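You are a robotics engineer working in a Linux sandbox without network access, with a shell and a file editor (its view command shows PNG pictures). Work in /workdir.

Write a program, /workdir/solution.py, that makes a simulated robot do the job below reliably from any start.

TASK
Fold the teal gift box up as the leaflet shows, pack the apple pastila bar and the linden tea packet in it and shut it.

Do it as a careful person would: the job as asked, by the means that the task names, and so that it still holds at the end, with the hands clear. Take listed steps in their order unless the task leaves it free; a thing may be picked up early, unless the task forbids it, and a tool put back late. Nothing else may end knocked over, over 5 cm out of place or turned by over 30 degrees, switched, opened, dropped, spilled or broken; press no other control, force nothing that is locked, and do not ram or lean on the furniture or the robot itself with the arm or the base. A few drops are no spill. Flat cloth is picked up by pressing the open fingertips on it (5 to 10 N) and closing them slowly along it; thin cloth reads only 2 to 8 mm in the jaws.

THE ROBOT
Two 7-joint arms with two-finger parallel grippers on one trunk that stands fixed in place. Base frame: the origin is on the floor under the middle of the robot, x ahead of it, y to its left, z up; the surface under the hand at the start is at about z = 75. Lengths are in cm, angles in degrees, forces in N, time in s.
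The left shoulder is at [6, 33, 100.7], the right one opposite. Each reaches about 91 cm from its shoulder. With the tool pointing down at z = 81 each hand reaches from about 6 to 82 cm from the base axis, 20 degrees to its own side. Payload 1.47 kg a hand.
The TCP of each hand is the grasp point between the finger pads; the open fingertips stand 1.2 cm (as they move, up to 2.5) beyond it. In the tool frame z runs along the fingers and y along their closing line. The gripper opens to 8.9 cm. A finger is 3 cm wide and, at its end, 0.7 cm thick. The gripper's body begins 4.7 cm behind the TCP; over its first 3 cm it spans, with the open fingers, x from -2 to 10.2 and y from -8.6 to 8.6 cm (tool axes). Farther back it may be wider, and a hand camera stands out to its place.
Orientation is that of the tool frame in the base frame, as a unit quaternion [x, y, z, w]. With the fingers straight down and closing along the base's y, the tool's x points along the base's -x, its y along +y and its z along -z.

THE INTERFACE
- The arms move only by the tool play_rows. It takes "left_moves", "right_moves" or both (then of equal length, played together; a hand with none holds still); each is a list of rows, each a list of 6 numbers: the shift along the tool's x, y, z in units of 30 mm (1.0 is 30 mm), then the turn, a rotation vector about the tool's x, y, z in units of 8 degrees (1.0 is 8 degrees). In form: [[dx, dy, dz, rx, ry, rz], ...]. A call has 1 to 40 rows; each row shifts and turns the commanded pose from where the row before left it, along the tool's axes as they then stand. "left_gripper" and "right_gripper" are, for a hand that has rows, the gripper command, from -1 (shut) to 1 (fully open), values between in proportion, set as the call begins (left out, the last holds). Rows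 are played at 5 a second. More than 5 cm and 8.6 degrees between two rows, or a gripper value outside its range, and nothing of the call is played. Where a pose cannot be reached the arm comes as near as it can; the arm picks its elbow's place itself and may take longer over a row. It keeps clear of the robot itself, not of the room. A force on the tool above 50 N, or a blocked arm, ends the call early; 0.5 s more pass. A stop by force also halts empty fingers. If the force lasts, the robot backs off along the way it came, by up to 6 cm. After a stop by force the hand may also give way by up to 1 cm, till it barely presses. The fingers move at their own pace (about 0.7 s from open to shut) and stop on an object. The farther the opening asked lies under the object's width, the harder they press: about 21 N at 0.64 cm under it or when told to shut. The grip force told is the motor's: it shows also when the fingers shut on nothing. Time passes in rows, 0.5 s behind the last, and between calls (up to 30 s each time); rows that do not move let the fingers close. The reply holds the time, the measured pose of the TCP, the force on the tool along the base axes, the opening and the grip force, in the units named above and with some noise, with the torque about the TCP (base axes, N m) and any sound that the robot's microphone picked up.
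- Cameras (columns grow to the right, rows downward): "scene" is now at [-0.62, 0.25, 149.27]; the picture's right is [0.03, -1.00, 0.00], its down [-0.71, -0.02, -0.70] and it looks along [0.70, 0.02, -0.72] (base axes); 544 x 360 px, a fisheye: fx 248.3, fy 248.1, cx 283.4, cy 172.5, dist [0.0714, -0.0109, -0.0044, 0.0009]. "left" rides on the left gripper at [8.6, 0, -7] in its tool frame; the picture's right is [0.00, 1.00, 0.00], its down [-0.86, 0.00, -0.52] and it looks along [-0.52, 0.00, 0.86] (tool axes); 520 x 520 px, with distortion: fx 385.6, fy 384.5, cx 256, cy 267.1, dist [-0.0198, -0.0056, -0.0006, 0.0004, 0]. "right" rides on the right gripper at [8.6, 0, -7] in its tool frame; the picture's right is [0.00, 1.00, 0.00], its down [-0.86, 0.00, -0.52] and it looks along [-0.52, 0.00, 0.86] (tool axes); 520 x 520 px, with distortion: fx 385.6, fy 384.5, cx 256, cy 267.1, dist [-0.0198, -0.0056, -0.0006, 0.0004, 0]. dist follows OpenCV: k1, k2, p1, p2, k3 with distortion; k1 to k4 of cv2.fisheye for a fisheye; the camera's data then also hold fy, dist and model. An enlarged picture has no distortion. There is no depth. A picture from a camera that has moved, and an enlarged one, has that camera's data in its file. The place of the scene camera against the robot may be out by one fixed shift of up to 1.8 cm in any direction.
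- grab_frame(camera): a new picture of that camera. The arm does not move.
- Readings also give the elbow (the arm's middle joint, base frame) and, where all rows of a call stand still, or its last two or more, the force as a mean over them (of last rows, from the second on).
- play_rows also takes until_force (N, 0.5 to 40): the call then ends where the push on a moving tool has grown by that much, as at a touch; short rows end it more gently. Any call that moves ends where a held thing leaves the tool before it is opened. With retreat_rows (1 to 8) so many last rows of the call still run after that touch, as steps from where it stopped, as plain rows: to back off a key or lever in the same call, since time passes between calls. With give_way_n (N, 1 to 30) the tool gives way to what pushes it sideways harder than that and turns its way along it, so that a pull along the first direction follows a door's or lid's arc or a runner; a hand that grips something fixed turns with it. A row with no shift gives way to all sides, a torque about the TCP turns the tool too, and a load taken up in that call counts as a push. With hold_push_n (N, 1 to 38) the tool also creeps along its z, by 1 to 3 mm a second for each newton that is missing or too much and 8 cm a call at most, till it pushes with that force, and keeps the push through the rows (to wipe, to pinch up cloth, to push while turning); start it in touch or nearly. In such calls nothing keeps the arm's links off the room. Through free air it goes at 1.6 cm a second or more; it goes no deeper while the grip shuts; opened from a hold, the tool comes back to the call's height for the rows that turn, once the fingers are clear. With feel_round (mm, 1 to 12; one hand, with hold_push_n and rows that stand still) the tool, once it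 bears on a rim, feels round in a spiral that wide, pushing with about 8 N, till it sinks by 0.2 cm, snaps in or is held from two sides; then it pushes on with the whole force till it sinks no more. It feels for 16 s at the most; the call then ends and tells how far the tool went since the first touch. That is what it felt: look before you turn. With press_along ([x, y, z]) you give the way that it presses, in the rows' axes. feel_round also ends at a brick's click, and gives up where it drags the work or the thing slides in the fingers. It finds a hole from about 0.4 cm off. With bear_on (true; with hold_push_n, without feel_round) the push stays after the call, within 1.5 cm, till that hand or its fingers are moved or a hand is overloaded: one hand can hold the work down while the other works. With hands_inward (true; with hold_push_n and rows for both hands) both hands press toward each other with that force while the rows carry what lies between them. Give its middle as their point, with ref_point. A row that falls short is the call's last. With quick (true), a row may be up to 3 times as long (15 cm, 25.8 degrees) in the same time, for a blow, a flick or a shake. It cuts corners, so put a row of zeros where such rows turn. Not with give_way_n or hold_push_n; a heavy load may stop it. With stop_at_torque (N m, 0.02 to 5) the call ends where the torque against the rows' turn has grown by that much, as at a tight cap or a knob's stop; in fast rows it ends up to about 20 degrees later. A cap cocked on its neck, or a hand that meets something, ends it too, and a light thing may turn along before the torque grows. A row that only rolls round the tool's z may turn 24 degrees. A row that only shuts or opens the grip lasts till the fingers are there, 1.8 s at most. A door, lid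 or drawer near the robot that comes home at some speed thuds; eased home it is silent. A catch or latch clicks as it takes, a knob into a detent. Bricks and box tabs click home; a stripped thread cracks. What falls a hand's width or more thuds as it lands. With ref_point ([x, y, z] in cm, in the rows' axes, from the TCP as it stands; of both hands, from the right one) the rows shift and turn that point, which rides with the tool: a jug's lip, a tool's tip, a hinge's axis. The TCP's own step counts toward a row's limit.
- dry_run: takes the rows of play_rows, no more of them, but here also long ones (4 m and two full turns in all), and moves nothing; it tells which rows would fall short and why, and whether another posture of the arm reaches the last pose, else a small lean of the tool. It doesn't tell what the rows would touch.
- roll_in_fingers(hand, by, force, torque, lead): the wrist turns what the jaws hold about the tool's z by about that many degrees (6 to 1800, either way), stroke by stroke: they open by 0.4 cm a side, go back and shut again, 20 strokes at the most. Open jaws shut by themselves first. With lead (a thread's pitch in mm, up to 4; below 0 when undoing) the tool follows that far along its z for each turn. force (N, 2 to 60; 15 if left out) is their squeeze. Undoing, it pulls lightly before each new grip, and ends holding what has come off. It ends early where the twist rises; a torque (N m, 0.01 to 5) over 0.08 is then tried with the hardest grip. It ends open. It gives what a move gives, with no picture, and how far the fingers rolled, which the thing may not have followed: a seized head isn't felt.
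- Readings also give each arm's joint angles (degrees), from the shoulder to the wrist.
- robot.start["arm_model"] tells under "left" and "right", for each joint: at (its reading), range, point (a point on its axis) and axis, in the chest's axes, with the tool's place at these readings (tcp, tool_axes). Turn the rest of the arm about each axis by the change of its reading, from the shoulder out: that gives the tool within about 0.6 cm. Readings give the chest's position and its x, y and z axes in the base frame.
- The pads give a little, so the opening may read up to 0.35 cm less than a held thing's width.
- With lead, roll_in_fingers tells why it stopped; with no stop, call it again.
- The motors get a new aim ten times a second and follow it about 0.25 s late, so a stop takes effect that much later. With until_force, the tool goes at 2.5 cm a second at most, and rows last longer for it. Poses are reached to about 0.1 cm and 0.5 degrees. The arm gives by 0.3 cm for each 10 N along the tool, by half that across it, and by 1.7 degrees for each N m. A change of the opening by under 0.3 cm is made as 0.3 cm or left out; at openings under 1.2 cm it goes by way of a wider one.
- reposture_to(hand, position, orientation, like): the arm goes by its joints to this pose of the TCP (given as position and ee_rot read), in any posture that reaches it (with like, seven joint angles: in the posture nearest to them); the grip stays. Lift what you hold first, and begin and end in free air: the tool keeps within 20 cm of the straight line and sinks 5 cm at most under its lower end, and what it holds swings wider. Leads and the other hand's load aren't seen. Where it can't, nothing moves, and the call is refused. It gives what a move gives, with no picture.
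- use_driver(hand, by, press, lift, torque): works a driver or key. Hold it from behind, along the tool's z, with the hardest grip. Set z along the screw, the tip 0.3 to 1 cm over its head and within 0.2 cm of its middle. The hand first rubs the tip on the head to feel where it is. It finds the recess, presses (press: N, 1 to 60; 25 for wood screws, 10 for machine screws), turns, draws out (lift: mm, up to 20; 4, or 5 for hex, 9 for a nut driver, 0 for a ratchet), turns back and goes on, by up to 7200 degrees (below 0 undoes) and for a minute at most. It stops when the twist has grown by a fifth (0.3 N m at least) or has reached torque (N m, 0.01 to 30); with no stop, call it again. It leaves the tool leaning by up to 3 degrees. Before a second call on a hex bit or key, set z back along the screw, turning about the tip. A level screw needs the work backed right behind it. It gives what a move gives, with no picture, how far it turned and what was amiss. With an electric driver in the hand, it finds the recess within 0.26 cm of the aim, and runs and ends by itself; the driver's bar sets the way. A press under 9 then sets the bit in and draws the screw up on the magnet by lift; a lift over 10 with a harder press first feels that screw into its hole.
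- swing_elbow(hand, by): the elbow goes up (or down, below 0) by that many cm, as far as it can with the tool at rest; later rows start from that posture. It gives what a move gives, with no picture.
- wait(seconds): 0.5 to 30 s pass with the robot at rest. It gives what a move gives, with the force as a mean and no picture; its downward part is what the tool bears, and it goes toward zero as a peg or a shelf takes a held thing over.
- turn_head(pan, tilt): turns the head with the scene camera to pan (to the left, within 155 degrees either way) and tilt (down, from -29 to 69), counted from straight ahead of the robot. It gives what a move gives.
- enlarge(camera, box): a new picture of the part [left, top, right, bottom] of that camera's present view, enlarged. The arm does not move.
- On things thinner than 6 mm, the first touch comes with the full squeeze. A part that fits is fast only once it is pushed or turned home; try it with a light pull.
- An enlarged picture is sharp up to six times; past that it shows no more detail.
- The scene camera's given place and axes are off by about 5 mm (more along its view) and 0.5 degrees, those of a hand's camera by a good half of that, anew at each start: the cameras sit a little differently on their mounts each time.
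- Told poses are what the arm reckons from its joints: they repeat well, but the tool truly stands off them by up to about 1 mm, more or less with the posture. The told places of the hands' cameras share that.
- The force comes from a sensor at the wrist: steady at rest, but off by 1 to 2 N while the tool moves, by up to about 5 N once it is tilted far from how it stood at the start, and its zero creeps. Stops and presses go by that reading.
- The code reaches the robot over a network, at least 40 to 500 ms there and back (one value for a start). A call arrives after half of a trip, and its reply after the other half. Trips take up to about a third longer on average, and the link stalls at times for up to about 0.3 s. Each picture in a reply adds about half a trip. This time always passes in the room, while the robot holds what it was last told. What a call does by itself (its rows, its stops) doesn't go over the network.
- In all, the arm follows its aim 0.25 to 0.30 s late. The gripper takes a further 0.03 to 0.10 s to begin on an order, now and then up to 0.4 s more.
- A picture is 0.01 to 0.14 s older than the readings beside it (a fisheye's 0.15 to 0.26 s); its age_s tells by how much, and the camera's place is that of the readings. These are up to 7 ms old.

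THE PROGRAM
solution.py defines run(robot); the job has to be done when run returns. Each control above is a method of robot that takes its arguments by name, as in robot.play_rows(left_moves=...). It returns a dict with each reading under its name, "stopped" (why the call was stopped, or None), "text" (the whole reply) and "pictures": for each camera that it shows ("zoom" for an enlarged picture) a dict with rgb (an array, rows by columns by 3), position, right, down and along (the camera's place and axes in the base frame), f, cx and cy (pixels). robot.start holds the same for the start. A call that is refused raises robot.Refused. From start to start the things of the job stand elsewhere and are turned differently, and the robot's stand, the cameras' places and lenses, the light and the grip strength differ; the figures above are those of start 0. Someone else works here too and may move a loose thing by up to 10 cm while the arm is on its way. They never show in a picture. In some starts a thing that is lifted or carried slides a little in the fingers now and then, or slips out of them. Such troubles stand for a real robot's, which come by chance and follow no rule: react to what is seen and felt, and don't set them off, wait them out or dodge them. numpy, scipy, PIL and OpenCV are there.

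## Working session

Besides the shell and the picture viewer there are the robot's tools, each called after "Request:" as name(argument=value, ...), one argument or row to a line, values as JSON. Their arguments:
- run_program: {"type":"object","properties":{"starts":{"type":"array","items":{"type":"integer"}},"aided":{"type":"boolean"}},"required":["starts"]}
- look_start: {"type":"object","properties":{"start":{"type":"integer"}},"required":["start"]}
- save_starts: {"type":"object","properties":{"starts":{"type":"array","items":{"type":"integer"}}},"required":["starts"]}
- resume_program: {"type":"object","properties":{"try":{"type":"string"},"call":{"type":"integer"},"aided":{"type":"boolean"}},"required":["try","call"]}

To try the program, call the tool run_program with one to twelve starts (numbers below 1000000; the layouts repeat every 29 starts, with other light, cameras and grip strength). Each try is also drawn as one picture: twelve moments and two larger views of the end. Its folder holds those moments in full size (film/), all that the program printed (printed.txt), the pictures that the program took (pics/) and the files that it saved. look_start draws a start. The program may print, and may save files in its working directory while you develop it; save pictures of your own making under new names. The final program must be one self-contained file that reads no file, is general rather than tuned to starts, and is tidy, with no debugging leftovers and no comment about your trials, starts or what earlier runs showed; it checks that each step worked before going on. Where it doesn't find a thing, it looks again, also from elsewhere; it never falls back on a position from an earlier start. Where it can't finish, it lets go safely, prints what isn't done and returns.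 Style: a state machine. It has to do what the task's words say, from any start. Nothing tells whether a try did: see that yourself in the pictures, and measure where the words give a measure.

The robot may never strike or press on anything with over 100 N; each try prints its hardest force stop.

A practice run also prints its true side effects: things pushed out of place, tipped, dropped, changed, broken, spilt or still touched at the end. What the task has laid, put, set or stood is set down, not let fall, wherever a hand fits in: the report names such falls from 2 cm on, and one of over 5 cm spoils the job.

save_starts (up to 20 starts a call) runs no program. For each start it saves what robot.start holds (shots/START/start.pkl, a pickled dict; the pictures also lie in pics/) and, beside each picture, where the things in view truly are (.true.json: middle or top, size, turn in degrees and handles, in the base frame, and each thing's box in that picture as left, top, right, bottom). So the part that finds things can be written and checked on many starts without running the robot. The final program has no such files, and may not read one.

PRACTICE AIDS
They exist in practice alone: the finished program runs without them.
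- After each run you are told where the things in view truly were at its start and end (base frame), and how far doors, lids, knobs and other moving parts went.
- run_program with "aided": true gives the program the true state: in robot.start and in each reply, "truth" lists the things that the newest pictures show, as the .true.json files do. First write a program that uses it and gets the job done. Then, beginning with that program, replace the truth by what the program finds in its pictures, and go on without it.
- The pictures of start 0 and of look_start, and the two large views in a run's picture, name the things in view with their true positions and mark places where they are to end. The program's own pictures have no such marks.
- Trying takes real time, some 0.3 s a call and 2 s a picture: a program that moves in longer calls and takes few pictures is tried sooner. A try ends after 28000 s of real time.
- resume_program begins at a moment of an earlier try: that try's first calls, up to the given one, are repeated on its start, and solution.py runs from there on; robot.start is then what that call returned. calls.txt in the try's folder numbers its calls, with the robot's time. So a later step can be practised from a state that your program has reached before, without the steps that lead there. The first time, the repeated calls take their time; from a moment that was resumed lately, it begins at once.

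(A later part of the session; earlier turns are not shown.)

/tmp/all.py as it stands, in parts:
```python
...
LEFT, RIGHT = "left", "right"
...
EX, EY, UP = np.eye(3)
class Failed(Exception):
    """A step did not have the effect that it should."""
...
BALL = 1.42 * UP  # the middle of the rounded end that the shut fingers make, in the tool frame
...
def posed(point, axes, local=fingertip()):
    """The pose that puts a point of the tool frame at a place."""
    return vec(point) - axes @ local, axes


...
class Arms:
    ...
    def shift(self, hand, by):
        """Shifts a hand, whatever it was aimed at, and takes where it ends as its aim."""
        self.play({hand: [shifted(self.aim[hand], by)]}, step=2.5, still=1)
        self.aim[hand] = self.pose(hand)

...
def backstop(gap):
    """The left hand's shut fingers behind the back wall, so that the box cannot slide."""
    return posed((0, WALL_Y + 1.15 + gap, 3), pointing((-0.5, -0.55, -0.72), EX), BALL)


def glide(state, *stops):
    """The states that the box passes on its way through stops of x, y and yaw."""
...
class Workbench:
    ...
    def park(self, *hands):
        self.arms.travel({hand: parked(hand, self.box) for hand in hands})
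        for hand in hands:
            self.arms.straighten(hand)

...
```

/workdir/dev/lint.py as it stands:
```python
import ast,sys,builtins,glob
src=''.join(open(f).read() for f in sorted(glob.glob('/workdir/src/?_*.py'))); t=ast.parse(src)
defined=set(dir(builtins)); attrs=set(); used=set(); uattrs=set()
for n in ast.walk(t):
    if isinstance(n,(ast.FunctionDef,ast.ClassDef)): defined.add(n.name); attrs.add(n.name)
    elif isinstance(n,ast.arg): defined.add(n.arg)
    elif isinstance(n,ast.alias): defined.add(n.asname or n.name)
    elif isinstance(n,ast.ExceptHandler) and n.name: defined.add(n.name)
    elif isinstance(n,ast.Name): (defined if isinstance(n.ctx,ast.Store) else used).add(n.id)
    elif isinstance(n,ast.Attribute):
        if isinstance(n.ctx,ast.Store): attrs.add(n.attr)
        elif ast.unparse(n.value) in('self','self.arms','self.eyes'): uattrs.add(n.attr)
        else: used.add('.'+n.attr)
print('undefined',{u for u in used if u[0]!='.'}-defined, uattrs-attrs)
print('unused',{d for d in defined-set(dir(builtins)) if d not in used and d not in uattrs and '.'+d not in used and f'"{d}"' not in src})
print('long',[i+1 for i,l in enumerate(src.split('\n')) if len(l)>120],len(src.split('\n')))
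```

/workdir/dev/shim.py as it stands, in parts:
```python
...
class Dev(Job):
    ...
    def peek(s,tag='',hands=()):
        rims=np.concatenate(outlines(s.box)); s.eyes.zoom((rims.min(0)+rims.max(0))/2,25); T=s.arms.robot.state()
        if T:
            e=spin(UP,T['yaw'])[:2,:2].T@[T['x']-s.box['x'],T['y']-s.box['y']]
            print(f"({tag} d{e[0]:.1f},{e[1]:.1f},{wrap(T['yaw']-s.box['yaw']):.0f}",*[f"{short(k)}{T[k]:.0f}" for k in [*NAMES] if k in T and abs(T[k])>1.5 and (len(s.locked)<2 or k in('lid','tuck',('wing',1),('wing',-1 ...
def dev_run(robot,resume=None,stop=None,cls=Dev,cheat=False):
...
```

```bash
cd /workdir; cat runs/110_start27/printed.txt
```

```text
(start d-0.6,0.1,-1 F88 B72 lid-31 Rfe90 Rbe91 ) (bent d0.1,-0.1,0 F88 B72 lid-31 Rfe91 Rbe90 Lo46 Lt27 ) (before d0.3,-0.1,0 F88 B72 Rfe92 Rbe92 Lfe90 Lbe100 Lo90 Lt65 Li36  l[ 2.  0. -0.] r[-2.  0.  5.]) 3.56
(squared d0.3,-0.1,0 F90 B83 Rfe95 Rbe95 Lfe90 Lbe90 Lo90 Lt70 Li30  l[ 3.  3. 16.] r[-1.  0.  3.]) (side wall d0.2,-0.1,0 F90 B84 Rfe95 Rbe95 Lfe90 Lbe90 Lo90 Lt89 Li67  l[ 3.  3. 15.] r[1. 0. 1.]) w 3.51
Trouble in rolling the side walls over into their slots: injected.

#236 recover F89 B71 L-30: <237 a0.90 moved1.5> 
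#242 lock_sides F90 B89 L-30: (bent d0.1,-0.2,0 F89 B79 lid-31 Rfe90 Rbe90 Lo40 Lt41 Li30 ) (before d0.2,-0.2,0 F89 B79 Rfe90 Rbe90 Lfe89 Lbe88 Lo84 Lt66 Li42  l[1. 0. 0.] r[0. 0. 1.]) 3.56
(squared d-0.0,-0.3,0 F92 B92 Rfe90 Rbe90 Lfe89 Lbe89 Lo86 Lt64 Li42  l[ 1. -4.  9.] r[-0.  1.  2.]) (side wall d-0.0,-0.3,0 F91 B91 Rfe90 Rbe90 Lfe89 Lbe89 Lo88 Lt75 Li81  l[ 1. -3. 10.] r[1. 0. 0.]) w 3.56
(folded side wall d-0.1,-0.3,0 F90 B82 Rfe87 Rbe90 Lfe90 Lbe90 Lo90 Lt71 Li109  l[ 0.  0. -0.] r[ 1. -0.  0.]) w 0.91
w0.91 [281 heard click, click] <283 a0.69 e-0.20,-0.04,1.0> 
#283 lock_sides F89 B89 L-30: (bent d0.2,0.2,-1 F89 B88 Rfe87 Ro47 Rt32 Lfe90 Lbe90 Lo90 Lt87 Li92 ) (side wall d0.1,0.2,-0 F89 B88 Rfe90 Rbe90 Ro90 Rt99 Ri54 Lfe90 Lbe90 Lo90 Lt87 Li92  l[2. 0. 4.] r[-0.  0. -1.]) w 3.56
(folded side wall d-0.1,0.2,-0 F89 B88 Rfe90 Rbe90 Ro90 Rt71 Ri109 Lfe90 Lo90 Lt87 Li92  l[-0.  0.  3.] r[0. 0. 0.]) w 0.91
w0.91 [315 heard click, click] [318 left hand out of: row 1] 
#319 pack F89 B89 L-30: 
```

```bash
cd /workdir
cat > dev/faults.py <<'EOF'
import sys,os,random; sys.path.insert(0,'/workdir/dev')
from shim import *
class D(Dev):
    todo=[]; now=None
    def hit(s,tag):
        if tag in D.todo: D.todo.remove(tag); return True
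    def boom(s,tag):
        if s.hit(tag): raise Failed('INJ '+tag)
    def enter(s,state):
        D.now=state; r=super().enter(state)
        if state in('crease_front','raise_back'): s.boom(state+'_end')
        return r
    def check_grip(s,hand,least,most,thing):
        super().check_grip(hand,least,most,thing)
        if D.now=='raise_front' and thing=='front wall': s.boom('front_grip')
        if thing=='folded wing': s.boom('pinch_'+hand)
    def carry_box(s,hand,*stops):
        if s.hit(D.now+'_carry'):
            g=glide(s.box,*stops); m=g[int(len(g)*.6)]; k=len(glide(s.box,stops[0]))
            super().carry_box(hand,*(stops[:1] if len(stops)>1 and int(len(g)*.6)>=k else ()),(m['x'],m['y'],m['yaw'])); raise Failed('INJ carry')
        super().carry_box(hand,*stops)
    def tip_blank(s,hand,angle):
        a=super().tip_blank(hand,angle); s.boom('tipped'); return a
    def look(s,folds=None,slack=8):
        if D.now=='fold_ears' and folds and 89 in [folds.get(('back ear',k)) for k in(1,-1)]:
            s.boom(f'ears{len(s.eared)}')
        return super().look(folds,slack)
    def bend_side(s,side):
        super().bend_side(side); s.boom(f'bent{len(s.locked)}')
    def click_side(s,side):
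        s.boom(f'squeezed{len(s.locked)}'); super().click_side(side)
    def move(s,hand,*way,**o):
        r=super().move(hand,*way,**o)
        if D.now=='shut_lid' and hand==RIGHT and o.get('turn') in(4,6):
            s.peek('',[RIGHT])
            if o['turn']==4:
                for tag,path in(('lid_side',[(13,3,2.5),(3,3,2.5),(13,3,2.5)]),('lid_back',[(4,9,2.5),(4,1,2.5),(4,9,2.5)]),('lid_stay',[])):
                    if s.hit(tag):
                        s.arms.shift(RIGHT,8*UP); s.park(RIGHT); ax=backstop(0)[1]
                        if path: s.move(LEFT,backstop(3),posed((13,9,4),ax,BALL),*[posed(p,ax,BALL) for p in path],step=1)
                        raise Failed('INJ '+tag)
        return r
PLANS=[['front_grip','bent0','lid_side'],['crease_front_carry','squeezed0','pinch_right'],['crease_front_end','ears0','lid_back'],
 ['tipped','bent1','pinch_left'],['raise_back_end','squeezed1','lid_stay'],['fold_ears_carry','ears1','lid_side'],
 ['crease_front_carry','squeezed1','pinch_left'],['front_grip','fold_ears_carry','lid_back'],['tipped','squeezed0','pinch_right'],
 ['crease_front_end','bent1','lid_side'],['raise_back_end','bent0','lid_stay'],['fold_ears_carry','ears0','lid_back']]
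def go(robot,batch,plans=PLANS):
    for i in range(len(plans)):
        try: os.mkdir(f'/workdir/dev/claims/{batch}_{i}'); break
        except FileExistsError: pass
        except OSError: i=random.randrange(len(plans)); break
    D.todo=list(plans[i]); print(D.todo); dev_run(robot,cls=D)
EOF
mkdir -p dev/claims; chmod 777 dev/claims; cat > solution.py <<'EOF'
import sys; sys.path.insert(0,'/workdir/dev')
from faults import go
def run(robot): go(robot,'a')
EOF
python3 -c "
import sys; sys.path.insert(0,'dev'); import faults"; cat src/?_*.py > /tmp/all.py; python3 dev/lint.py /tmp/all.py
```

```text
undefined set() set()
unused {'_'}
long [] 1712
```

Request:
run_program(
  starts=[49,56,29,30,31,33,34,36,44,46,50,52],
  aided=true,
)

```text
start 49: the program ran to its end; ended at 1236 s after 547 calls; force stops 1, the hardest at 50 N; side effects: none; picture: runs/111_start49/film.png
truly, at the start (base frame, cm): teal gift box middle [53.0, -4.6, 75.1], turned -23.0 degrees; apple pastila bar middle [57.8, 32.5, 75.9], turned 8.0 degrees; teal gift box inside top [53.2, -4.2, 75.3], turned -23.0 degrees; linden tea packet middle [52.7, -27.6, 75.9], turned 111.0 degrees; teal gift box front wall middle [49.7, -12.4, 75.1], turned to 0.0 degrees (shut 90.0, open 0.0); teal gift box left front ear middle [39.7, -8.0, 75.1], turned to -0.0 degrees (shut 90.0, open 0.0); teal gift box left lid wing middle [50.5, 15.0, 75.1], turned to 0.0 degrees (shut 90.0, open 0.0); teal gift box left back ear middle [46.3, 7.4, 75.1], turned to 0.0 degrees (shut 90.0, open 0.0); teal gift box right front ear middle [59.7, -16.6, 75.1], turned to -0.0 degrees (shut 90.0, open 0.0); teal gift box left outer wall middle [42.0, 0.1, 75.1], turned to -0.0 degrees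 (shut 90.0, open 0.0); teal gift box left inner wall middle [35.6, 2.8, 75.1], turned to -0.0 degrees (shut 90.0, open 0.0); teal gift box left wall top middle [38.8, 1.5, 75.1], turned to -0.0 degrees (shut 90.0, open 0.0); teal gift box lid middle [59.7, 11.0, 75.1], turned to -0.0 degrees (shut 90.0, open 0.0); teal gift box back wall middle [56.4, 3.3, 75.1], turned to -0.0 degrees (shut 90.0, open 0.0); teal gift box tuck flap middle [62.8, 18.4, 75.1], turned to -0.0 degrees (shut 90.0, open 0.0); teal gift box right outer wall middle [64.1, -9.3, 75.1], turned to -0.0 degrees (shut 90.0, open 0.0)
truly, at the end (base frame, cm): teal gift box middle [52.0, 0.7, 75.1], turned 86.0 degrees; apple pastila bar middle [51.7, 0.9, 78.0], turned 87.0 degrees; teal gift box inside top [51.6, 0.7, 75.3], turned 86.0 degrees; linden tea packet middle [51.6, 1.0, 76.2], turned 177.0 degrees; scrap tray middle [53.5, 69.5, 76.4], turned -90.0 degrees
truly, parts that move: teal gift box front wall turns from 90 (shut) to 0 (open) degrees: 0 at the start, 0 to 148.6 on the way, 89.2 at the end; teal gift box left front ear turns from 90 (shut) to 0 (open) degrees: -0 at the start, -27.8 to 156.3 on the way, 89.5 at the end; teal gift box left lid wing turns from 90 (shut) to 0 (open) degrees: 0 at the start, -0.1 to 172 on the way, 103.3 at the end; teal gift box left back ear turns from 90 (shut) to 0 (open) degrees: 0 at the start, -13.6 to 155 on the way, 89.5 at the end; teal gift box right front ear turns from 90 (shut) to 0 (open) degrees: -0 at the start, -27.8 to 156.5 on the way, 89.5 at the end; teal gift box left outer wall turns from 90 (shut) to 0 (open) degrees: -0 at the start, -0.1 to 90.4 on the way, 89.6 at the end; teal gift box left inner wall turns from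 90 (shut) to 0 (open) degrees: -0 at the start, -0 to 110 on the way, 86.4 at the end; teal gift box left wall top turns from 90 (shut) to 0 (open) degrees: -0 at the start, -0 to 98.6 on the way, 92.9 at the end
F86 B35 L2: [146 stop: left tool] <148 a0.89 Rbe-8/-1> 
#148 fold_ears F86 B78 L-28: [158 right hand out on: row 1] 
#181 fold_ears F87 B72 L-28: 
#203 lock_sides F87 B72 L-28: [222 stop: row 2 (left hand): the force on the tool passed its limit a] Trouble in rolling the side walls over into their slots: the move was stopped: stopped in row 2 (left hand): the force on the tool passed its limit at 50 N (the readings are from after the stop); the commanded pose is now the measured one.
[227 right hand out on: row 1] 
#232 recover F87 B72 L-28: <233 a0.82 Lt56/37 Li63/14 e0.24,-0.47,-0.4> 
#237 lock_sides F91 B88 L-28: <240 a0.79 Lt56/37 Li63/14 e0.27,-0.41,-0.0> <243 a0.75 Lt56/37 Li63/14 e0.22,-0.36,-0.1> w0.92 [267 heard click, click] 
#274 lock_sides F89 B89 L-28: w0.92 [297 heard click, click] Trouble in rolling the side walls over into their slots: INJ squeezed1.
[305 right hand out on: row 1] [310 left hand out of: row 1] 
#310 recover F90 B89 L-28: 
#315 lock_sides F90 B86 L-28: w0.92 
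#347 pack F89 B89 L-28: <348 a0.81 e0.13,-0.11,-1.0> slide 0.27 [0.07 0.05 1.99] 0 yellow at [0.2 0.2 0.3] true [0.1 0.3 1.1] 0 True 
#367 pack F89 B89 L-28: slide 0.00 [-0.12 -0.03  2.27] 0 [389 left hand out of: row 1] 
#390 crease_wings F89 B89 L-28: w0.8 w0.8 Trouble in creasing the lid's wings: INJ pinch_left.

#429 recover F89 B89 L-28: <430 a0.66 Rw95/103> 
#430 open_lid F89 B89 L-35: 
#430 crease_wings F89 B89 L-35: <433 a0.69 T19/-0> w0.84 w0.76 <449 a0.76 T19/-0> 
#449 shut_lid F89 B89 L16: ( d-0.3,0.1,-1 lid78 T81 Rw103 Lw103  r[  1. -12.   5.]) ( d-0.3,0.0,-1 lid70 T74 Rw103 Lw103  r[ 1. -6.  2.]) ( d-0.2,-0.4,-1 lid86 T53 Rw103 Lw103  r[ 0. -0.  3.]) [473 right hand out on: row 1] Trouble in shutting the lid: the lid's flaps did not go into the box.

#474 recover F89 B89 L47: 
#475 open_lid F89 B89 L51: <488 a0.66 moved1.2> Trouble in shutting the lid: the lid does not stay open.

#488 recover F89 B89 L75: 
#489 open_lid F89 B89 L76: 
#489 press_lid F89 B89 L76: Trouble in pressing the lid home: the lid does not stay shut.

#495 recover F89 B89 L43: 
#496 open_lid F89 B89 L-5: 
#496 crease_wings F89 B89 L-5: <499 a0.75 T19/45> w0.84 w0.76 
#515 shut_lid F89 B89 L23: ( d-0.2,-0.2,-1 lid68 T115 Rw103 Lw103  r[ 1. -6.  1.]) ( d-0.2,-0.3,-1 lid65 T106 Rw103 Lw103  r[ 1. -4.  6.]) [534 stop: left tool] ( d-0.2,-0.5,-0 lid88 T92 Rw103 Lw103  r[ 2. -0.  2.]) [540 right hand out on: row 1] 
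#541 press_lid F89 B89 L95: The box is folded, packed and shut.
real 5041s

start 56: the program ran to its end; ended at 946 s after 497 calls; force stops 0; side effects: none; picture: runs/111_start56/film.png
truly, at the start (base frame, cm): teal gift box middle [53.0, -8.0, 75.1], turned -76.0 degrees; apple pastila bar middle [63.1, 27.8, 75.9], turned 127.0 degrees; teal gift box inside top [53.3, -7.9, 75.3], turned -76.0 degrees; linden tea packet middle [58.9, -42.9, 75.9], turned 94.0 degrees; teal gift box right front ear middle [47.3, -20.5, 75.1], turned to -0.0 degrees (shut 90.0, open 0.0); teal gift box front wall middle [44.7, -10.0, 75.1], turned to 0.0 degrees (shut 90.0, open 0.0); teal gift box right outer wall middle [55.8, -19.7, 75.1], turned to -0.0 degrees (shut 90.0, open 0.0); teal gift box right wall top middle [56.6, -23.1, 75.1], turned to 0.0 degrees (shut 90.0, open 0.0); teal gift box right inner wall middle [57.4, -26.4, 75.1], turned to 0.0 degrees (shut 90.0, open 0.0); teal gift box left front ear middle [42.2, 0.6, 75.1], turned to -0.0 degrees (shut 90.0, open 0.0); teal gift box right back ear middle [63.7, -16.6, 75.1], turned to 0.0 degrees (shut 90.0, open 0.0); teal gift box back wall middle [61.3, -6.0, 75.1], turned to -0.0 degrees (shut 90.0, open 0.0); teal gift box left outer wall middle [50.1, 3.7, 75.1], turned to -0.0 degrees (shut 90.0, open 0.0); scrap tray middle [58.5, 59.5, 76.4], turned -90.0 degrees; teal gift box left wall top middle [49.3, 7.1, 75.1], turned to 0.0 degrees (shut 90.0, open 0.0); teal gift box left back ear middle [58.6, 4.5, 75.1], turned to 0.0 degrees (shut 90.0, open 0.0)
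truly, at the end (base frame, cm): teal gift box middle [51.7, -3.0, 75.1], turned 87.0 degrees; apple pastila bar middle [51.5, -2.8, 78.0], turned -92.0 degrees; teal gift box inside top [51.3, -2.9, 75.3], turned 87.0 degrees; linden tea packet middle [51.4, -2.9, 76.2], turned 178.0 degrees; scrap tray middle [58.5, 59.5, 76.4], turned -90.0 degrees
truly, parts that move: teal gift box right front ear turns from 90 (shut) to 0 (open) degrees: -0 at the start, -33.6 to 157.2 on the way, 89.5 at the end; teal gift box front wall turns from 90 (shut) to 0 (open) degrees: 0 at the start, 0 to 149.9 on the way, 89.4 at the end; teal gift box right outer wall turns from 90 (shut) to 0 (open) degrees: -0 at the start, -0 to 90.4 on the way, 89.6 at the end; teal gift box right wall top turns from 90 (shut) to 0 (open) degrees: 0 at the start, 0 to 98.9 on the way, 94.3 at the end; teal gift box right inner wall turns from 90 (shut) to 0 (open) degrees: 0 at the start, 0 to 110 on the way, 85.3 at the end; teal gift box left front ear turns from 90 (shut) to 0 (open) degrees: -0 at the start, -33.6 to 155.3 on the way, 89.5 at the end; teal gift box right back ear turns from 90 (shut) to 0 (open) degrees: 0 at the start, -17 to 154.3 on the way, 89.5 at the end; teal gift box back wall turns from 90 (shut) to 0 (open) degrees: -0 at the start, -0.2 to 142.6 on the way, 90.9 at the end
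['crease_front_carry', 'squeezed0', 'pinch_right']

#0 survey F0 B0 L0: <6 a0.96 e0.63,-0.13,-0.7> 
#15 make_room F0 B0 L0: 
#20 raise_front F0 B0 L0: Trouble in raising the front wall: the front wall's edge does not come up.

#70 recover F-0 B0 L0: 
#75 raise_front F-0 B0 L0: <99 a0.93 moved1.2> 
#108 crease_front F90 B0 L0: Trouble in creasing the front wall: INJ carry.

#113 recover F90 B0 L0: <114 a0.97 moved2.5> 
#118 raise_front F49 B0 L0: 
#133 crease_front F90 B0 L0: <141 a0.93 Rfe-8/-16> 
#141 raise_back F82 B0 L0: <150 a0.92 tilt5.1/5> 
#161 crease_back F87 B35 L2: [170 stop: left tool] 
#172 fold_ears F87 B79 L-28: [182 right hand out on: row 1] 
#205 fold_ears F88 B73 L-29: 
#227 lock_sides F88 B71 L-29: [253 stop: left tool] [255 stop: left tool] w0.91 Trouble in rolling the side walls over into their slots: INJ squeezed0.
[270 right hand out on: row 1] 
#270 recover F88 B71 L-29: 
#275 lock_sides F90 B79 L-29: [303 heard click, click] w0.91 
#312 lock_sides F89 B89 L-29: <318 a0.86 e-0.01,-0.28,0.1> w0.91 [335 heard click, click] 
#344 pack F89 B89 L-29: slide 0.00 [ 0.04 -0.05  2.16] 0 yellow at [-0.1  0.3  0.3] true [-0.   0.2  1.3] 0 True 
#364 pack F89 B89 L-29: [373 stop: left tool] Trouble in packing the tea and the bar: the load slipped out of the fingers.
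[378 left hand out of: row 1] 
#378 recover F89 B89 L-29: 
#379 pack F89 B89 L-29: Trouble in packing the tea and the bar: a finger met something beside the apple pastila bar.

#389 recover F89 B89 L-29: 
#390 pack F89 B89 L-29: slide -0.01 [-0.06 -0.05  1.96] 1 [412 left hand out of: row 1] red at [0.  0.4 2.1] true [0.1 0.2 3.1] 0 True 
#413 crease_wings F89 B89 L-29: w0.8 Trouble in creasing the lid's wings: INJ pinch_right.

#438 recover F89 B89 L-29: <439 a0.86 Rw95/0> 
#439 open_lid F89 B89 L-30: 
#439 crease_wings F89 B89 L-30: <440 a0.85 Rw95/0 Lw65/103> <442 a0.83 Rw95/0 Lw65/103> w0.8 w0.55 <458 a0.71 Rw172/-4 moved2.2> 
#458 shut_lid F89 B89 L22: ( d-1.3,-0.1,-1 lid68 T115 Rw-9 Lw103  r[ 0. -6.  3.]) ( d-1.2,-0.4,0 lid65 T108 Rw-6 Lw103  r[-0. -5.  8.]) [477 stop: left tool] ( d-1.1,-0.5,-0 lid87 T92 Rw-24 Lw103  r[-1.  0.  4.]) [483 right hand out on: row 1] <484 a0.68 moved1.4> 
#484 press_lid F89 B89 L72: Trouble in pressing the lid home: the lid does not stay shut.

#490 recover F89 B89 L76: 
#491 open_lid F89 B89 L76: 
#491 press_lid F89 B89 L76: The box is folded, packed and shut.
real 4001s

start 29: the program ran to its end; ended at 1049 s after 499 calls; force stops 0; side effects: none; picture: runs/111_start29/film.png
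truly, at the start (base frame, cm): teal gift box middle [55.8, 19.1, 75.1], turned -66.0 degrees; apple pastila bar middle [56.8, 49.9, 75.9], turned -148.0 degrees; teal gift box inside top [56.1, 19.2, 75.3], turned -66.0 degrees; linden tea packet middle [55.0, -18.5, 75.9], turned -65.0 degrees; teal gift box left front ear middle [43.6, 25.5, 75.1], turned to -0.0 degrees (shut 90.0, open 0.0); teal gift box left wall top middle [49.4, 33.2, 75.1], turned to 0.0 degrees (shut 90.0, open 0.0); teal gift box left outer wall middle [50.9, 30.0, 75.1], turned to -0.0 degrees (shut 90.0, open 0.0); teal gift box left inner wall middle [48.0, 36.3, 75.1], turned to 0.0 degrees (shut 90.0, open 0.0); teal gift box front wall middle [48.0, 15.6, 75.1], turned to 0.0 degrees (shut 90.0, open 0.0); teal gift box right front ear middle [52.5, 5.7, 75.1], turned to -0.0 degrees (shut 90.0, open 0.0); teal gift box left back ear middle [59.0, 32.4, 75.1], turned to 0.0 degrees (shut 90.0, open 0.0); teal gift box right wall top middle [62.1, 4.9, 75.1], turned to 0.0 degrees (shut 90.0, open 0.0); teal gift box right inner wall middle [63.5, 1.8, 75.1], turned to 0.0 degrees (shut 90.0, open 0.0); teal gift box right outer wall middle [60.7, 8.1, 75.1], turned to -0.0 degrees (shut 90.0, open 0.0); teal gift box back wall middle [63.6, 22.6, 75.1], turned to -0.0 degrees (shut 90.0, open 0.0); teal gift box left lid wing middle [67.1, 35.1, 75.1], turned to 0.0 degrees (shut 90.0, open 0.0)
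truly, at the end (base frame, cm): teal gift box middle [57.8, -0.8, 75.1], turned 77.0 degrees; apple pastila bar middle [58.2, -0.6, 78.0], turned -102.0 degrees; teal gift box inside top [57.4, -0.7, 75.3], turned 77.0 degrees; linden tea packet middle [58.1, -0.7, 76.2], turned -11.0 degrees; teal gift box lid middle [55.3, -0.2, 85.9], turned to 32.4 degrees (shut 90.0, open 0.0); teal gift box tuck flap middle [60.7, -1.4, 89.8], turned to 67.7 degrees (shut 90.0, open 0.0); teal gift box right lid wing middle [58.7, 6.4, 84.7], turned to 103.0 degrees (shut 90.0, open 0.0); teal gift box left lid wing middle [55.5, -7.6, 84.7], turned to 102.9 degrees (shut 90.0, open 0.0); teal gift box back wall middle [52.5, 0.4, 78.3], turned to 90.2 degrees (shut 90.0, open 0.0); teal gift box right wall top middle [59.6, 7.5, 81.4], turned to 93.2 degrees (shut 90.0, open 0.0); teal gift box left wall top middle [55.9, -9.1, 81.5], turned to 86.8 degrees (shut 90.0, open 0.0); teal gift box right back ear middle [56.7, 8.2, 78.2], turned to 89.5 degrees (shut 90.0, open 0.0); teal gift box left back ear middle [52.9, -8.4, 78.2], turned to 89.5 degrees (shut 90.0, open 0.0); teal gift box right inner wall middle [59.6, 7.2, 78.3], turned to 86.2 degrees (shut 90.0, open 0.0); teal gift box right outer wall middle [59.7, 7.9, 78.3], turned to 89.6 degrees (shut 90.0, open 0.0); teal gift box left inner wall middle [56.0, -8.7, 78.4], turned to 92.5 degrees (shut 90.0, open 0.0)
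truly, parts that move: teal gift box left front ear turns from 90 (shut) to 0 (open) degrees: -0 at the start, -34.2 to 159.1 on the way, 89.5 at the end; teal gift box left wall top turns from 90 (shut) to 0 (open) degrees: 0 at the start, 0 to 86.9 on the way, 86.8 at the end; teal gift box left outer wall turns from 90 (shut) to 0 (open) degrees: -0 at the start, -0.1 to 90.5 on the way, 89.6 at the end; teal gift box left inner wall turns from 90 (shut) to 0 (open) degrees: 0 at the start, 0 to 111.1 on the way, 92.5 at the end; teal gift box front wall turns from 90 (shut) to 0 (open) degrees: 0 at the start, 0 to 150 on the way, 89.5 at the end; teal gift box right front ear turns from 90 (shut) to 0 (open) degrees: -0 at the start, -34.2 to 161.5 on the way, 89.5 at the end; teal gift box left back ear turns from 90 (shut) to 0 (open) degrees: 0 at the start, -13 to 152.7 on the way, 89.5 at the end; teal gift box right wall top turns from 90 (shut) to 0 (open) degrees: 0 at the start, 0 to 99 on the way, 93.2 at the end
at its end (1 is at the shoulder); short by 1.8 cm and 0.0 degrees)] The left hand is not clear: the left hand fell short of its aim.
[421 left hand out of: row 1] [423 left hand out of: row 1 (row 1: joint 5, 6 at its end (1 is at the shoulder); short by 1.8 cm and 0.0 degrees)] The left hand is not clear: the left hand fell short of its aim.
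[424 left hand out of: row 1] 
#424 recover F89 B89 L25: <425 a0.32 lid88/32 T-1/68 e-0.02,-0.18,-178.4> <430 a0.34 T100/68 e0.01,-0.21,1.2> <435 a0.42 lid5/32 T0/68 e-0.03,-0.86,0.3> <440 a0.30 lid42/32 T63/68 e0.51,-0.29,0.4> Trouble in shutting the lid: the box is not to be seen.
[445 left hand out of: row 1 (row 1: joint 5, 6 at its end (1 is at the shoulder); short by 1.8 cm and 0.0 degrees)] The left hand is not clear: the left hand fell short of its aim.
[446 left hand out of: row 1] [448 left hand out of: row 1 (row 1: joint 5, 6 at its end (1 is at the shoulder); short by 1.8 cm and 0.0 degrees)] The left hand is not clear: the left hand fell short of its aim.
[449 left hand out of: row 1] 
#449 recover F89 B89 L25: <450 a0.31 lid-15/32 T5/68 e-0.00,-0.18,-178.6> <455 a0.00 lid20/32 T5/68 e30.27,12.74,148.2 moved4.2> <460 a0.00 T0/68 e26.09,10.78,144.2 moved4.2> <465 a0.12 T95/68 e0.32,-0.25,-0.3> Trouble in shutting the lid: the box is not to be seen.
[470 left hand out of: row 1 (row 1: joint 5, 6 at its end (1 is at the shoulder); short by 1.9 cm and 0.0 degrees)] The left hand is not clear: the left hand fell short of its aim.
[471 left hand out of: row 1] [473 left hand out of: row 1 (row 1: joint 5, 6 at its end (1 is at the shoulder); short by 1.9 cm and 0.0 degrees)] The left hand is not clear: the left hand fell short of its aim.
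[474 left hand out of: row 1] 
#474 recover F89 B89 L25: <475 a0.33 lid-15/32 T0/68 e0.00,-0.16,-178.5> <480 a0.00 lid25/32 T0/68 e29.56,13.61,148.2 moved6.0> <485 a0.00 T0/68 e25.99,11.27,148.2 moved5.6> <490 a0.10 T100/68 e0.34,-0.29,-0.3> Trouble in shutting the lid: the box is not to be seen.
[495 left hand out of: row 1 (row 1: joint 5, 6 at its end (1 is at the shoulder); short by 1.9 cm and 0.0 degrees)] The left hand is not clear: the left hand fell short of its aim.
[496 left hand out of: row 1] [498 left hand out of: row 1 (row 1: joint 5, 6 at its end (1 is at the shoulder); short by 1.9 cm and 0.0 degrees)] The left hand is not clear: the left hand fell short of its aim.
[499 left hand out of: row 1] Not done: shutting the lid, pressing the lid home.
real 3937s

start 30: the program ran to its end; ended at 1038 s after 470 calls; force stops 0; side effects: none; picture: runs/111_start30/film.png
truly, at the start (base frame, cm): teal gift box middle [52.2, -4.0, 75.1], turned -26.0 degrees; apple pastila bar middle [49.9, 31.5, 75.9], turned 104.0 degrees; teal gift box inside top [52.3, -3.7, 75.3], turned -26.0 degrees; linden tea packet middle [49.6, -37.7, 75.9], turned -48.0 degrees; teal gift box front wall middle [48.5, -11.7, 75.1], turned to 0.0 degrees (shut 90.0, open 0.0); teal gift box left front ear middle [38.7, -6.9, 75.1], turned to -0.0 degrees (shut 90.0, open 0.0); teal gift box left inner wall middle [35.1, 4.2, 75.1], turned to 0.0 degrees (shut 90.0, open 0.0); teal gift box left back ear middle [46.0, 8.3, 75.1], turned to 0.0 degrees (shut 90.0, open 0.0); teal gift box left wall top middle [38.2, 2.7, 75.1], turned to 0.0 degrees (shut 90.0, open 0.0); teal gift box right front ear middle [58.3, -16.3, 75.1], turned to -0.0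 degrees (shut 90.0, open 0.0); teal gift box left outer wall middle [41.4, 1.2, 75.1], turned to -0.0 degrees (shut 90.0, open 0.0); teal gift box left lid wing middle [50.5, 15.6, 75.1], turned to 0.0 degrees (shut 90.0, open 0.0); teal gift box right outer wall middle [63.0, -9.3, 75.1], turned to -0.0 degrees (shut 90.0, open 0.0); teal gift box back wall middle [55.9, 3.7, 75.1], turned to -0.0 degrees (shut 90.0, open 0.0); teal gift box right wall top middle [66.1, -10.8, 75.1], turned to 0.0 degrees (shut 90.0, open 0.0); teal gift box lid middle [59.5, 11.2, 75.1], turned to -0.0 degrees (shut 90.0, open 0.0)
truly, at the end (base frame, cm): teal gift box middle [50.9, 0.0, 75.1], turned 88.0 degrees; apple pastila bar middle [50.6, 0.5, 78.0], turned -93.0 degrees; teal gift box inside top [50.5, 0.0, 75.3], turned 88.0 degrees; linden tea packet middle [50.1, 0.2, 76.2], turned -2.0 degrees; scrap tray middle [48.5, 64.5, 76.4], turned -90.0 degrees
truly, parts that move: teal gift box front wall turns from 90 (shut) to 0 (open) degrees: 0 at the start, 0 to 149.7 on the way, 89.2 at the end; teal gift box left front ear turns from 90 (shut) to 0 (open) degrees: -0 at the start, -32.9 to 155.9 on the way, 89.5 at the end; teal gift box left inner wall turns from 90 (shut) to 0 (open) degrees: 0 at the start, -0.1 to 109.9 on the way, 89.9 at the end; teal gift box left back ear turns from 90 (shut) to 0 (open) degrees: 0 at the start, -13.9 to 154.7 on the way, 89.5 at the end; teal gift box left wall top turns from 90 (shut) to 0 (open) degrees: 0 at the start, -0.1 to 98.9 on the way, 89.4 at the end; teal gift box right front ear turns from 90 (shut) to 0 (open) degrees: -0 at the start, -32.9 to 158.2 on the way, 89.5 at the end; teal gift box left outer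 wall turns from 90 (shut) to 0 (open) degrees: -0 at the start, -0 to 90.5 on the way, 89.6 at the end; teal gift box left lid wing turns from 90 (shut) to 0 (open) degrees: 0 at the start, 0 to 172 on the way, 103.3 at the end
['front_grip', 'bent0', 'lid_side']

#0 survey F0 B0 L0: <6 a0.97 e0.09,-0.96,-0.0> 
#15 make_room F0 B0 L0: 
#42 raise_front F0 B0 L0: Trouble in raising the front wall: INJ front_grip.

#75 recover F20 B0 L0: 
#80 raise_front F48 B0 L0: [94 left hand out of: row 1] 
#97 crease_front F90 B0 L0: <105 a0.89 Rfe-8/-16> 
#105 raise_back F82 B0 L0: <114 a0.88 tilt5.5/6> 
#125 crease_back F86 B34 L2: [134 left hand out of: row 1] [136 stop: left tool] <138 a0.75 Rbe-8/-1 Lbe-6/-1> 
#138 fold_ears F86 B78 L-28: 
#170 fold_ears F88 B72 L-28: 
#192 lock_sides F88 B73 L-28: Trouble in rolling the side walls over into their slots: INJ bent0.
[210 right hand out on: row 1] 
#215 recover F88 B72 L-28: 
#220 lock_sides F88 B73 L-29: w0.92 [255 heard click, click] 
#257 lock_sides F89 B89 L-29: w0.92 [280 heard click, click] [289 left hand out of: row 1] [290 right hand out on: row 1] 
#291 pack F89 B89 L-29: slide 0.30 [0.04 0.03 2.  ] 0 yellow at [-0.1  0.6  0.3] true [-0.   0.7  1.2] 0 True 
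#311 pack F89 B89 L-29: slide 0.30 [0.32 0.03 2.07] 1 [333 left hand out of: row 1] red at [0.  0.1 2.1] true [0.1 0.1 3. ] 0 True 
#334 crease_wings F89 B89 L-29: w0.79 w0.84 <369 a0.90 lid23/18> 
#369 shut_lid F89 B89 L23: ( d-0.0,-0.3,-1 lid64 T115 Rw103 Lw103  r[ 0. -5.  3.]) Trouble in shutting the lid: INJ lid_side.

#393 recover F89 B89 L23: <394 a0.93 moved9.3> 
#394 open_lid F89 B89 L34: 
#407 crease_wings F89 B89 L-23: <410 a0.45> <413 a0.40> [418 right hand out on: row 1] w0.79 w0.79 <437 a0.85 e-0.06,-0.41,0.1> 
#437 shut_lid F90 B89 L21: ( d-0.0,-0.2,-1 lid70 T115 Rw103 Lw103 t1 r[ 1. -6.  2.]) ( d-0.0,-0.3,-0 lid66 T108 Rw103 Lw103  r[-1. -4.  8.]) [456 stop: left tool] ( d-0.0,-0.5,-0 lid90 T90 Rw103 Lw103  r[-0. -0.  3.]) [462 left hand out of: row 1] [463 right hand out on: row 1] 
#464 press_lid F90 B89 L90: The box is folded, packed and shut.
real 4442s

start 31: the program ran to its end; ended at 952 s after 489 calls; force stops 0; side effects: none; picture: runs/111_start31/film.png
truly, at the start (base frame, cm): teal gift box middle [60.7, -0.2, 75.1], turned -158.0 degrees; apple pastila bar middle [58.5, 39.1, 75.9], turned -4.0 degrees; teal gift box inside top [60.9, -0.6, 75.3], turned -158.0 degrees; linden tea packet middle [60.8, -31.4, 75.9], turned -19.0 degrees; teal gift box right inner wall middle [43.2, -7.4, 75.1], turned to 0.0 degrees (shut 90.0, open 0.0); teal gift box right wall top middle [46.4, -6.1, 75.1], turned to 0.0 degrees (shut 90.0, open 0.0); teal gift box right back ear middle [53.9, -12.1, 75.1], turned to 0.0 degrees (shut 90.0, open 0.0); teal gift box right outer wall middle [49.6, -4.8, 75.1], turned to -0.0 degrees (shut 90.0, open 0.0); teal gift box right lid wing middle [57.9, -19.7, 75.1], turned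 to 0.0 degrees (shut 90.0, open 0.0); teal gift box right front ear middle [47.4, 3.4, 75.1], turned to -0.0 degrees (shut 90.0, open 0.0); teal gift box front wall middle [57.5, 7.7, 75.1], turned to 0.0 degrees (shut 90.0, open 0.0); teal gift box back wall middle [64.0, -8.1, 75.1], turned to -0.0 degrees (shut 90.0, open 0.0); teal gift box lid middle [67.2, -15.9, 75.1], turned to -0.0 degrees (shut 90.0, open 0.0); teal gift box left front ear middle [67.6, 11.7, 75.1], turned to -0.0 degrees (shut 90.0, open 0.0); teal gift box tuck flap middle [70.2, -23.3, 75.1], turned to -0.0 degrees (shut 90.0, open 0.0); teal gift box left outer wall middle [71.8, 4.4, 75.1], turned to -0.0 degrees (shut 90.0, open 0.0)
truly, at the end (base frame, cm): teal gift box middle [53.4, 0.0, 75.1], turned 86.0 degrees; apple pastila bar middle [53.6, 0.2, 78.0], turned 86.0 degrees; teal gift box inside top [53.0, 0.0, 75.3], turned 86.0 degrees; linden tea packet middle [53.3, 0.0, 76.2], turned -4.0 degrees; scrap tray middle [58.5, 69.5, 76.4], turned -90.0 degrees
truly, parts that move: teal gift box right inner wall turns from 90 (shut) to 0 (open) degrees: 0 at the start, 0 to 109.8 on the way, 86.4 at the end; teal gift box right wall top turns from 90 (shut) to 0 (open) degrees: 0 at the start, 0 to 98.8 on the way, 92.9 at the end; teal gift box right back ear turns from 90 (shut) to 0 (open) degrees: 0 at the start, -10 to 155.6 on the way, 89.5 at the end; teal gift box right outer wall turns from 90 (shut) to 0 (open) degrees: -0 at the start, -0.3 to 90.4 on the way, 89.6 at the end; teal gift box right lid wing turns from 90 (shut) to 0 (open) degrees: 0 at the start, 0 to 172 on the way, 103.3 at the end; teal gift box right front ear turns from 90 (shut) to 0 (open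) degrees: -0 at the start, -28.4 to 157.9 on the way, 89.5 at the end; teal gift box front wall turns from 90 (shut) to 0 (open) degrees: 0 at the start, 0 to 148.7 on the way, 89.2 at the end; teal gift box back wall turns from 90 (shut) to 0 (open) degrees: -0 at the start, -0.2 to 139.8 on the way, 91.2 at the end
_front F90 B0 L0: <82 a0.88 Lfe-8/-13> 
#82 raise_back F82 B0 L0: <91 a0.93 tilt5.1/5> Trouble in raising the back wall: INJ tipped.
[100 left hand out of: row 1] 
#100 recover F49 B0 L0: 
#105 raise_back F70 B-0 L0: <114 a0.89 tilt15.7/16> <116 a0.92 tilt5.6/6> 
#127 crease_back F76 B35 L2: [136 stop: left tool] <138 a0.85 Lbe-8/-1> 
#138 fold_ears F76 B77 L-27: [148 left hand out of: row 1] 
#171 fold_ears F88 B71 L-27: 
#193 lock_sides F88 B72 L-27: w0.92 Trouble in rolling the side walls over into their slots: INJ squeezed0.
[232 left hand out of: row 1] 
#232 recover F88 B72 L-27: 
#237 lock_sides F90 B79 L-27: [257 heard click, click] w0.92 
#274 lock_sides F89 B89 L-25: <280 a0.59 e-0.05,-0.44,-1.5> w0.92 [297 heard click, click] 
#306 pack F89 B89 L-25: slide 0.06 [-0.17  0.07  1.9 ] 0 [326 right hand out on: row 1] yellow at [-0.1  0.3  0.3] true [-0.1  0.3  1.2] 0 True 
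#327 pack F89 B89 L-25: slide -0.05 [0.11 0.11 1.99] 0 [349 left hand out of: row 1] red at [0.1 0.  2.1] true [ 0.2 -0.1  3. ] 0 True 
#350 crease_wings F89 B89 L-25: w0.81 Trouble in creasing the lid's wings: INJ pinch_right.

#375 recover F89 B89 L-27: <376 a0.88 Rw15/0> 
#376 open_lid F89 B89 L-34: 
#376 crease_wings F89 B89 L-34: <377 a0.89 Rw15/0> <379 a0.91 T18/-0 Rw15/0 Lw0/103> <383 a0.83 T18/-0 Rw15/0 Lw0/103> Trouble in creasing the lid's wings: the right hand, 0.0 cm open, does not hold the lid's wing.

#393 recover F89 B89 L-34: <394 a0.92 Rw25/0> 
#394 open_lid F89 B89 L-34: 
#394 crease_wings F89 B89 L-34: <395 a0.91 Rw25/0> <397 a0.91 Rw25/0 Lw0/103> <401 a0.82 Rw25/0 Lw0/103> Trouble in creasing the lid's wings: the right hand, 0.0 cm open, does not hold the lid's wing.

#411 recover F89 B89 L-34: <412 a0.92 Rw15/0> 
#412 open_lid F89 B89 L-34: 
#412 crease_wings F89 B89 L-34: <413 a0.89 Rw15/0> <415 a0.91 Rw15/0 Lw0/103> <419 a0.88 Rw15/0 Lw0/103> Trouble in creasing the lid's wings: the right hand, 0.0 cm open, does not hold the lid's wing.

#429 recover F89 B89 L-34: <430 a0.90 Rw20/0> 
#430 open_lid F89 B89 L-34: 
#430 crease_wings F89 B89 L-34: <431 a0.91 Rw20/0> <433 a0.90 Rw20/0> w0.81 <443 a0.85 Rw20/0> w0.81 <457 a0.88 e-0.04,-0.33,0.1> 
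#457 shut_lid F89 B89 L20: ( d-0.1,-0.2,-1 lid64 T115 Rw103 Lw103  r[-0. -5.  5.]) ( d-0.1,-0.3,-0 lid67 T105 Rw103 Lw103  r[-1. -2.  8.]) [476 stop: left tool] ( d-0.1,-0.4,-1 lid89 T91 Rw103 Lw103  r[-1. -1.  2.]) [482 right hand out on: row 1] 
#483 press_lid F89 B89 L90: The box is folded, packed and shut.
real 3735s

start 33: the program ran to its end; ended at 993 s after 456 calls; force stops 0; side effects: none; picture: runs/111_start33/film.png
truly, at the start (base frame, cm): teal gift box middle [58.7, 4.4, 75.1], turned -74.0 degrees; apple pastila bar middle [59.5, 35.0, 75.9], turned 89.0 degrees; teal gift box inside top [59.0, 4.5, 75.3], turned -74.0 degrees; linden tea packet middle [57.8, -28.2, 75.9], turned -129.0 degrees; teal gift box left inner wall middle [53.5, 22.6, 75.1], turned to 0.0 degrees (shut 90.0, open 0.0); teal gift box left wall top middle [54.5, 19.3, 75.1], turned to 0.0 degrees (shut 90.0, open 0.0); teal gift box right front ear middle [53.5, -8.4, 75.1], turned to -0.0 degrees (shut 90.0, open 0.0); teal gift box left outer wall middle [55.4, 15.9, 75.1], turned to -0.0 degrees (shut 90.0, open 0.0); teal gift box left back ear middle [63.8, 17.1, 75.1], turned to 0.0 degrees (shut 90.0, open 0.0); teal gift box front wall middle [50.5, 2.1, 75.1], turned to 0.0 degrees (shut 90.0, open 0.0); teal gift box left front ear middle [47.6, 12.6, 75.1], turned to -0.0 degrees (shut 90.0, open 0.0); teal gift box right outer wall middle [61.9, -7.2, 75.1], turned to -0.0 degrees (shut 90.0, open 0.0); teal gift box right wall top middle [62.9, -10.5, 75.1], turned to 0.0 degrees (shut 90.0, open 0.0); teal gift box left lid wing middle [72.3, 18.6, 75.1], turned to 0.0 degrees (shut 90.0, open 0.0); teal gift box right inner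 wall middle [63.8, -13.8, 75.1], turned to 0.0 degrees (shut 90.0, open 0.0); teal gift box back wall middle [66.9, 6.7, 75.1], turned to -0.0 degrees (shut 90.0, open 0.0)
truly, at the end (base frame, cm): teal gift box middle [52.9, 0.2, 75.1], turned 90.0 degrees; apple pastila bar middle [53.2, 0.3, 78.0], turned 89.0 degrees; teal gift box inside top [52.5, 0.2, 75.3], turned 90.0 degrees; linden tea packet middle [52.5, 0.2, 76.2], turned -180.0 degrees; scrap tray middle [58.5, 69.5, 76.4], turned -90.0 degrees
truly, parts that move: teal gift box left inner wall turns from 90 (shut) to 0 (open) degrees: 0 at the start, 0 to 110.5 on the way, 89.2 at the end; teal gift box left wall top turns from 90 (shut) to 0 (open) degrees: 0 at the start, 0 to 98.5 on the way, 90.2 at the end; teal gift box right front ear turns from 90 (shut) to 0 (open) degrees: -0 at the start, -35.6 to 157.4 on the way, 89.5 at the end; teal gift box left outer wall turns from 90 (shut) to 0 (open) degrees: -0 at the start, -0 to 90.5 on the way, 89.6 at the end; teal gift box left back ear turns from 90 (shut) to 0 (open) degrees: 0 at the start, -16.3 to 151.1 on the way, 89.5 at the end; teal gift box front wall turns from 90 (shut) to 0 (open) degrees: 0 at the start, 0 to 150.3 on the way, 89.2 at the end; teal gift box left front ear turns from 90 (shut) to 0 (open) degrees: -0 at the start, -35.6 to 160.8 on the way, 89.5 at the end; teal gift box right outer wall turns from 90 (shut) to 0 (open) degrees: -0 at the start, -0 to 90.4 on the way, 89.6 at the end
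 L2: <128 a0.94 e0.36,-0.09,0.1> 
#132 raise_back F84 B35 L2: <134 a0.91 e0.35,-0.12,0.3> <138 a0.95 e0.36,-0.16,0.3> <147 a0.94 e0.36,-0.11,0.4> 
#147 crease_back F85 B32 L2: [156 stop: left tool] <158 a0.92 e0.31,-0.11,0.3> 
#158 fold_ears F85 B79 L-27: <160 a0.89 e0.29,-0.14,0.2> <163 a0.91 e0.29,-0.14,0.1> <170 a0.75 e-0.09,-0.28,0.3> <174 a0.70 e-0.09,-0.32,0.2> 
#190 fold_ears F88 B78 L-27: <196 a0.68 e-0.11,-0.31,0.4> <211 a0.73 e-0.11,-0.29,0.2> 
#212 lock_sides F87 B78 L-27: Trouble in rolling the side walls over into their slots: INJ bent0.
[230 right hand out on: row 1] [236 left hand out of: row 1] 
#236 recover F88 B78 L-27: 
#241 lock_sides F87 B74 L-28: w0.92 [276 heard click, click] <278 a0.78 e-0.14,-0.38,0.7> 
#278 lock_sides F89 B89 L-28: <284 a0.83 e-0.12,-0.41,1.0> w0.92 [301 heard click, click] [310 right hand out on: row 1] <311 a0.85 e-0.06,-0.28,0.4> 
#311 pack F89 B89 L-28: <312 a0.85 e-0.05,-0.31,0.3> <321 a0.84 e-0.09,-0.32,0.1> slide 0.03 [-0.61  0.02  1.76] 0 [331 right hand out on: row 1] <332 a0.85 e-0.14,-0.32,0.4> yellow at [-0.2  0.5  0.3] true [0.  0.9 1.2] 0 True 
#332 pack F89 B89 L-28: <333 a0.85 e-0.14,-0.32,0.4> <342 a0.80 e-0.11,-0.31,0.1> slide 0.09 [ 0.16 -0.07  2.06] 0 <347 a0.71 e-0.10,-0.34,0.3> [354 left hand out of: row 1] <355 a0.90 e-0.04,-0.37,0.3> red at [0.  0.2 2.1] true [0.1 0.4 3. ] 0 True 
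#355 crease_wings F89 B89 L-28: <356 a0.85 e-0.04,-0.36,0.1> <358 a0.78 e-0.09,-0.30,-0.1> <362 a0.74 e-0.12,-0.29,0.3> w0.8 <376 a0.89 e-0.07,-0.42,0.6> w0.84 <390 a0.92 lid23/17 e-0.09,-0.53,-0.1> 
#390 shut_lid F89 B89 L23: ( d0.1,-0.3,-1 lid62 T115 Rw103 Lw103  r[ 0. -5.  3.]) [407 stop: left tool] Trouble in shutting the lid: INJ lid_stay.
[414 left hand out of: row 1] 
#414 recover F89 B89 L23: <415 a0.93 e-0.11,-0.38,0.7> 
#415 open_lid F89 B89 L36: <417 a0.90 e-0.10,-0.37,0.2> [423 left hand out of: row 11 (row 11: joint 2, 7 at its end (1 is at the shoulder); short by 0.6 cm and 4.0 degree] Trouble in shutting the lid: the left hand fell short of its aim.
[428 left hand out of: row 1] 
#432 recover F89 B89 L36: <433 a0.89 e-0.09,-0.39,0.6 moved1.2> 
#433 open_lid F89 B89 L20: <436 a0.85 e-0.08,-0.41,0.2> [448 left hand out of: row 1] <449 a0.80 e-0.03,-0.39,0.3> Trouble in shutting the lid: the lid does not stay open.

#449 recover F89 B89 L85: <450 a0.75 e-0.07,-0.35,0.3> 
#450 open_lid F89 B89 L85: 
#450 press_lid F89 B89 L85: <456 a0.80 e-0.12,-0.35,-0.2> The box is folded, packed and shut.
real 3856s

start 34: the program ran to its end; ended at 1193 s after 560 calls; force stops 0; side effects: none; picture: runs/111_start34/film.png
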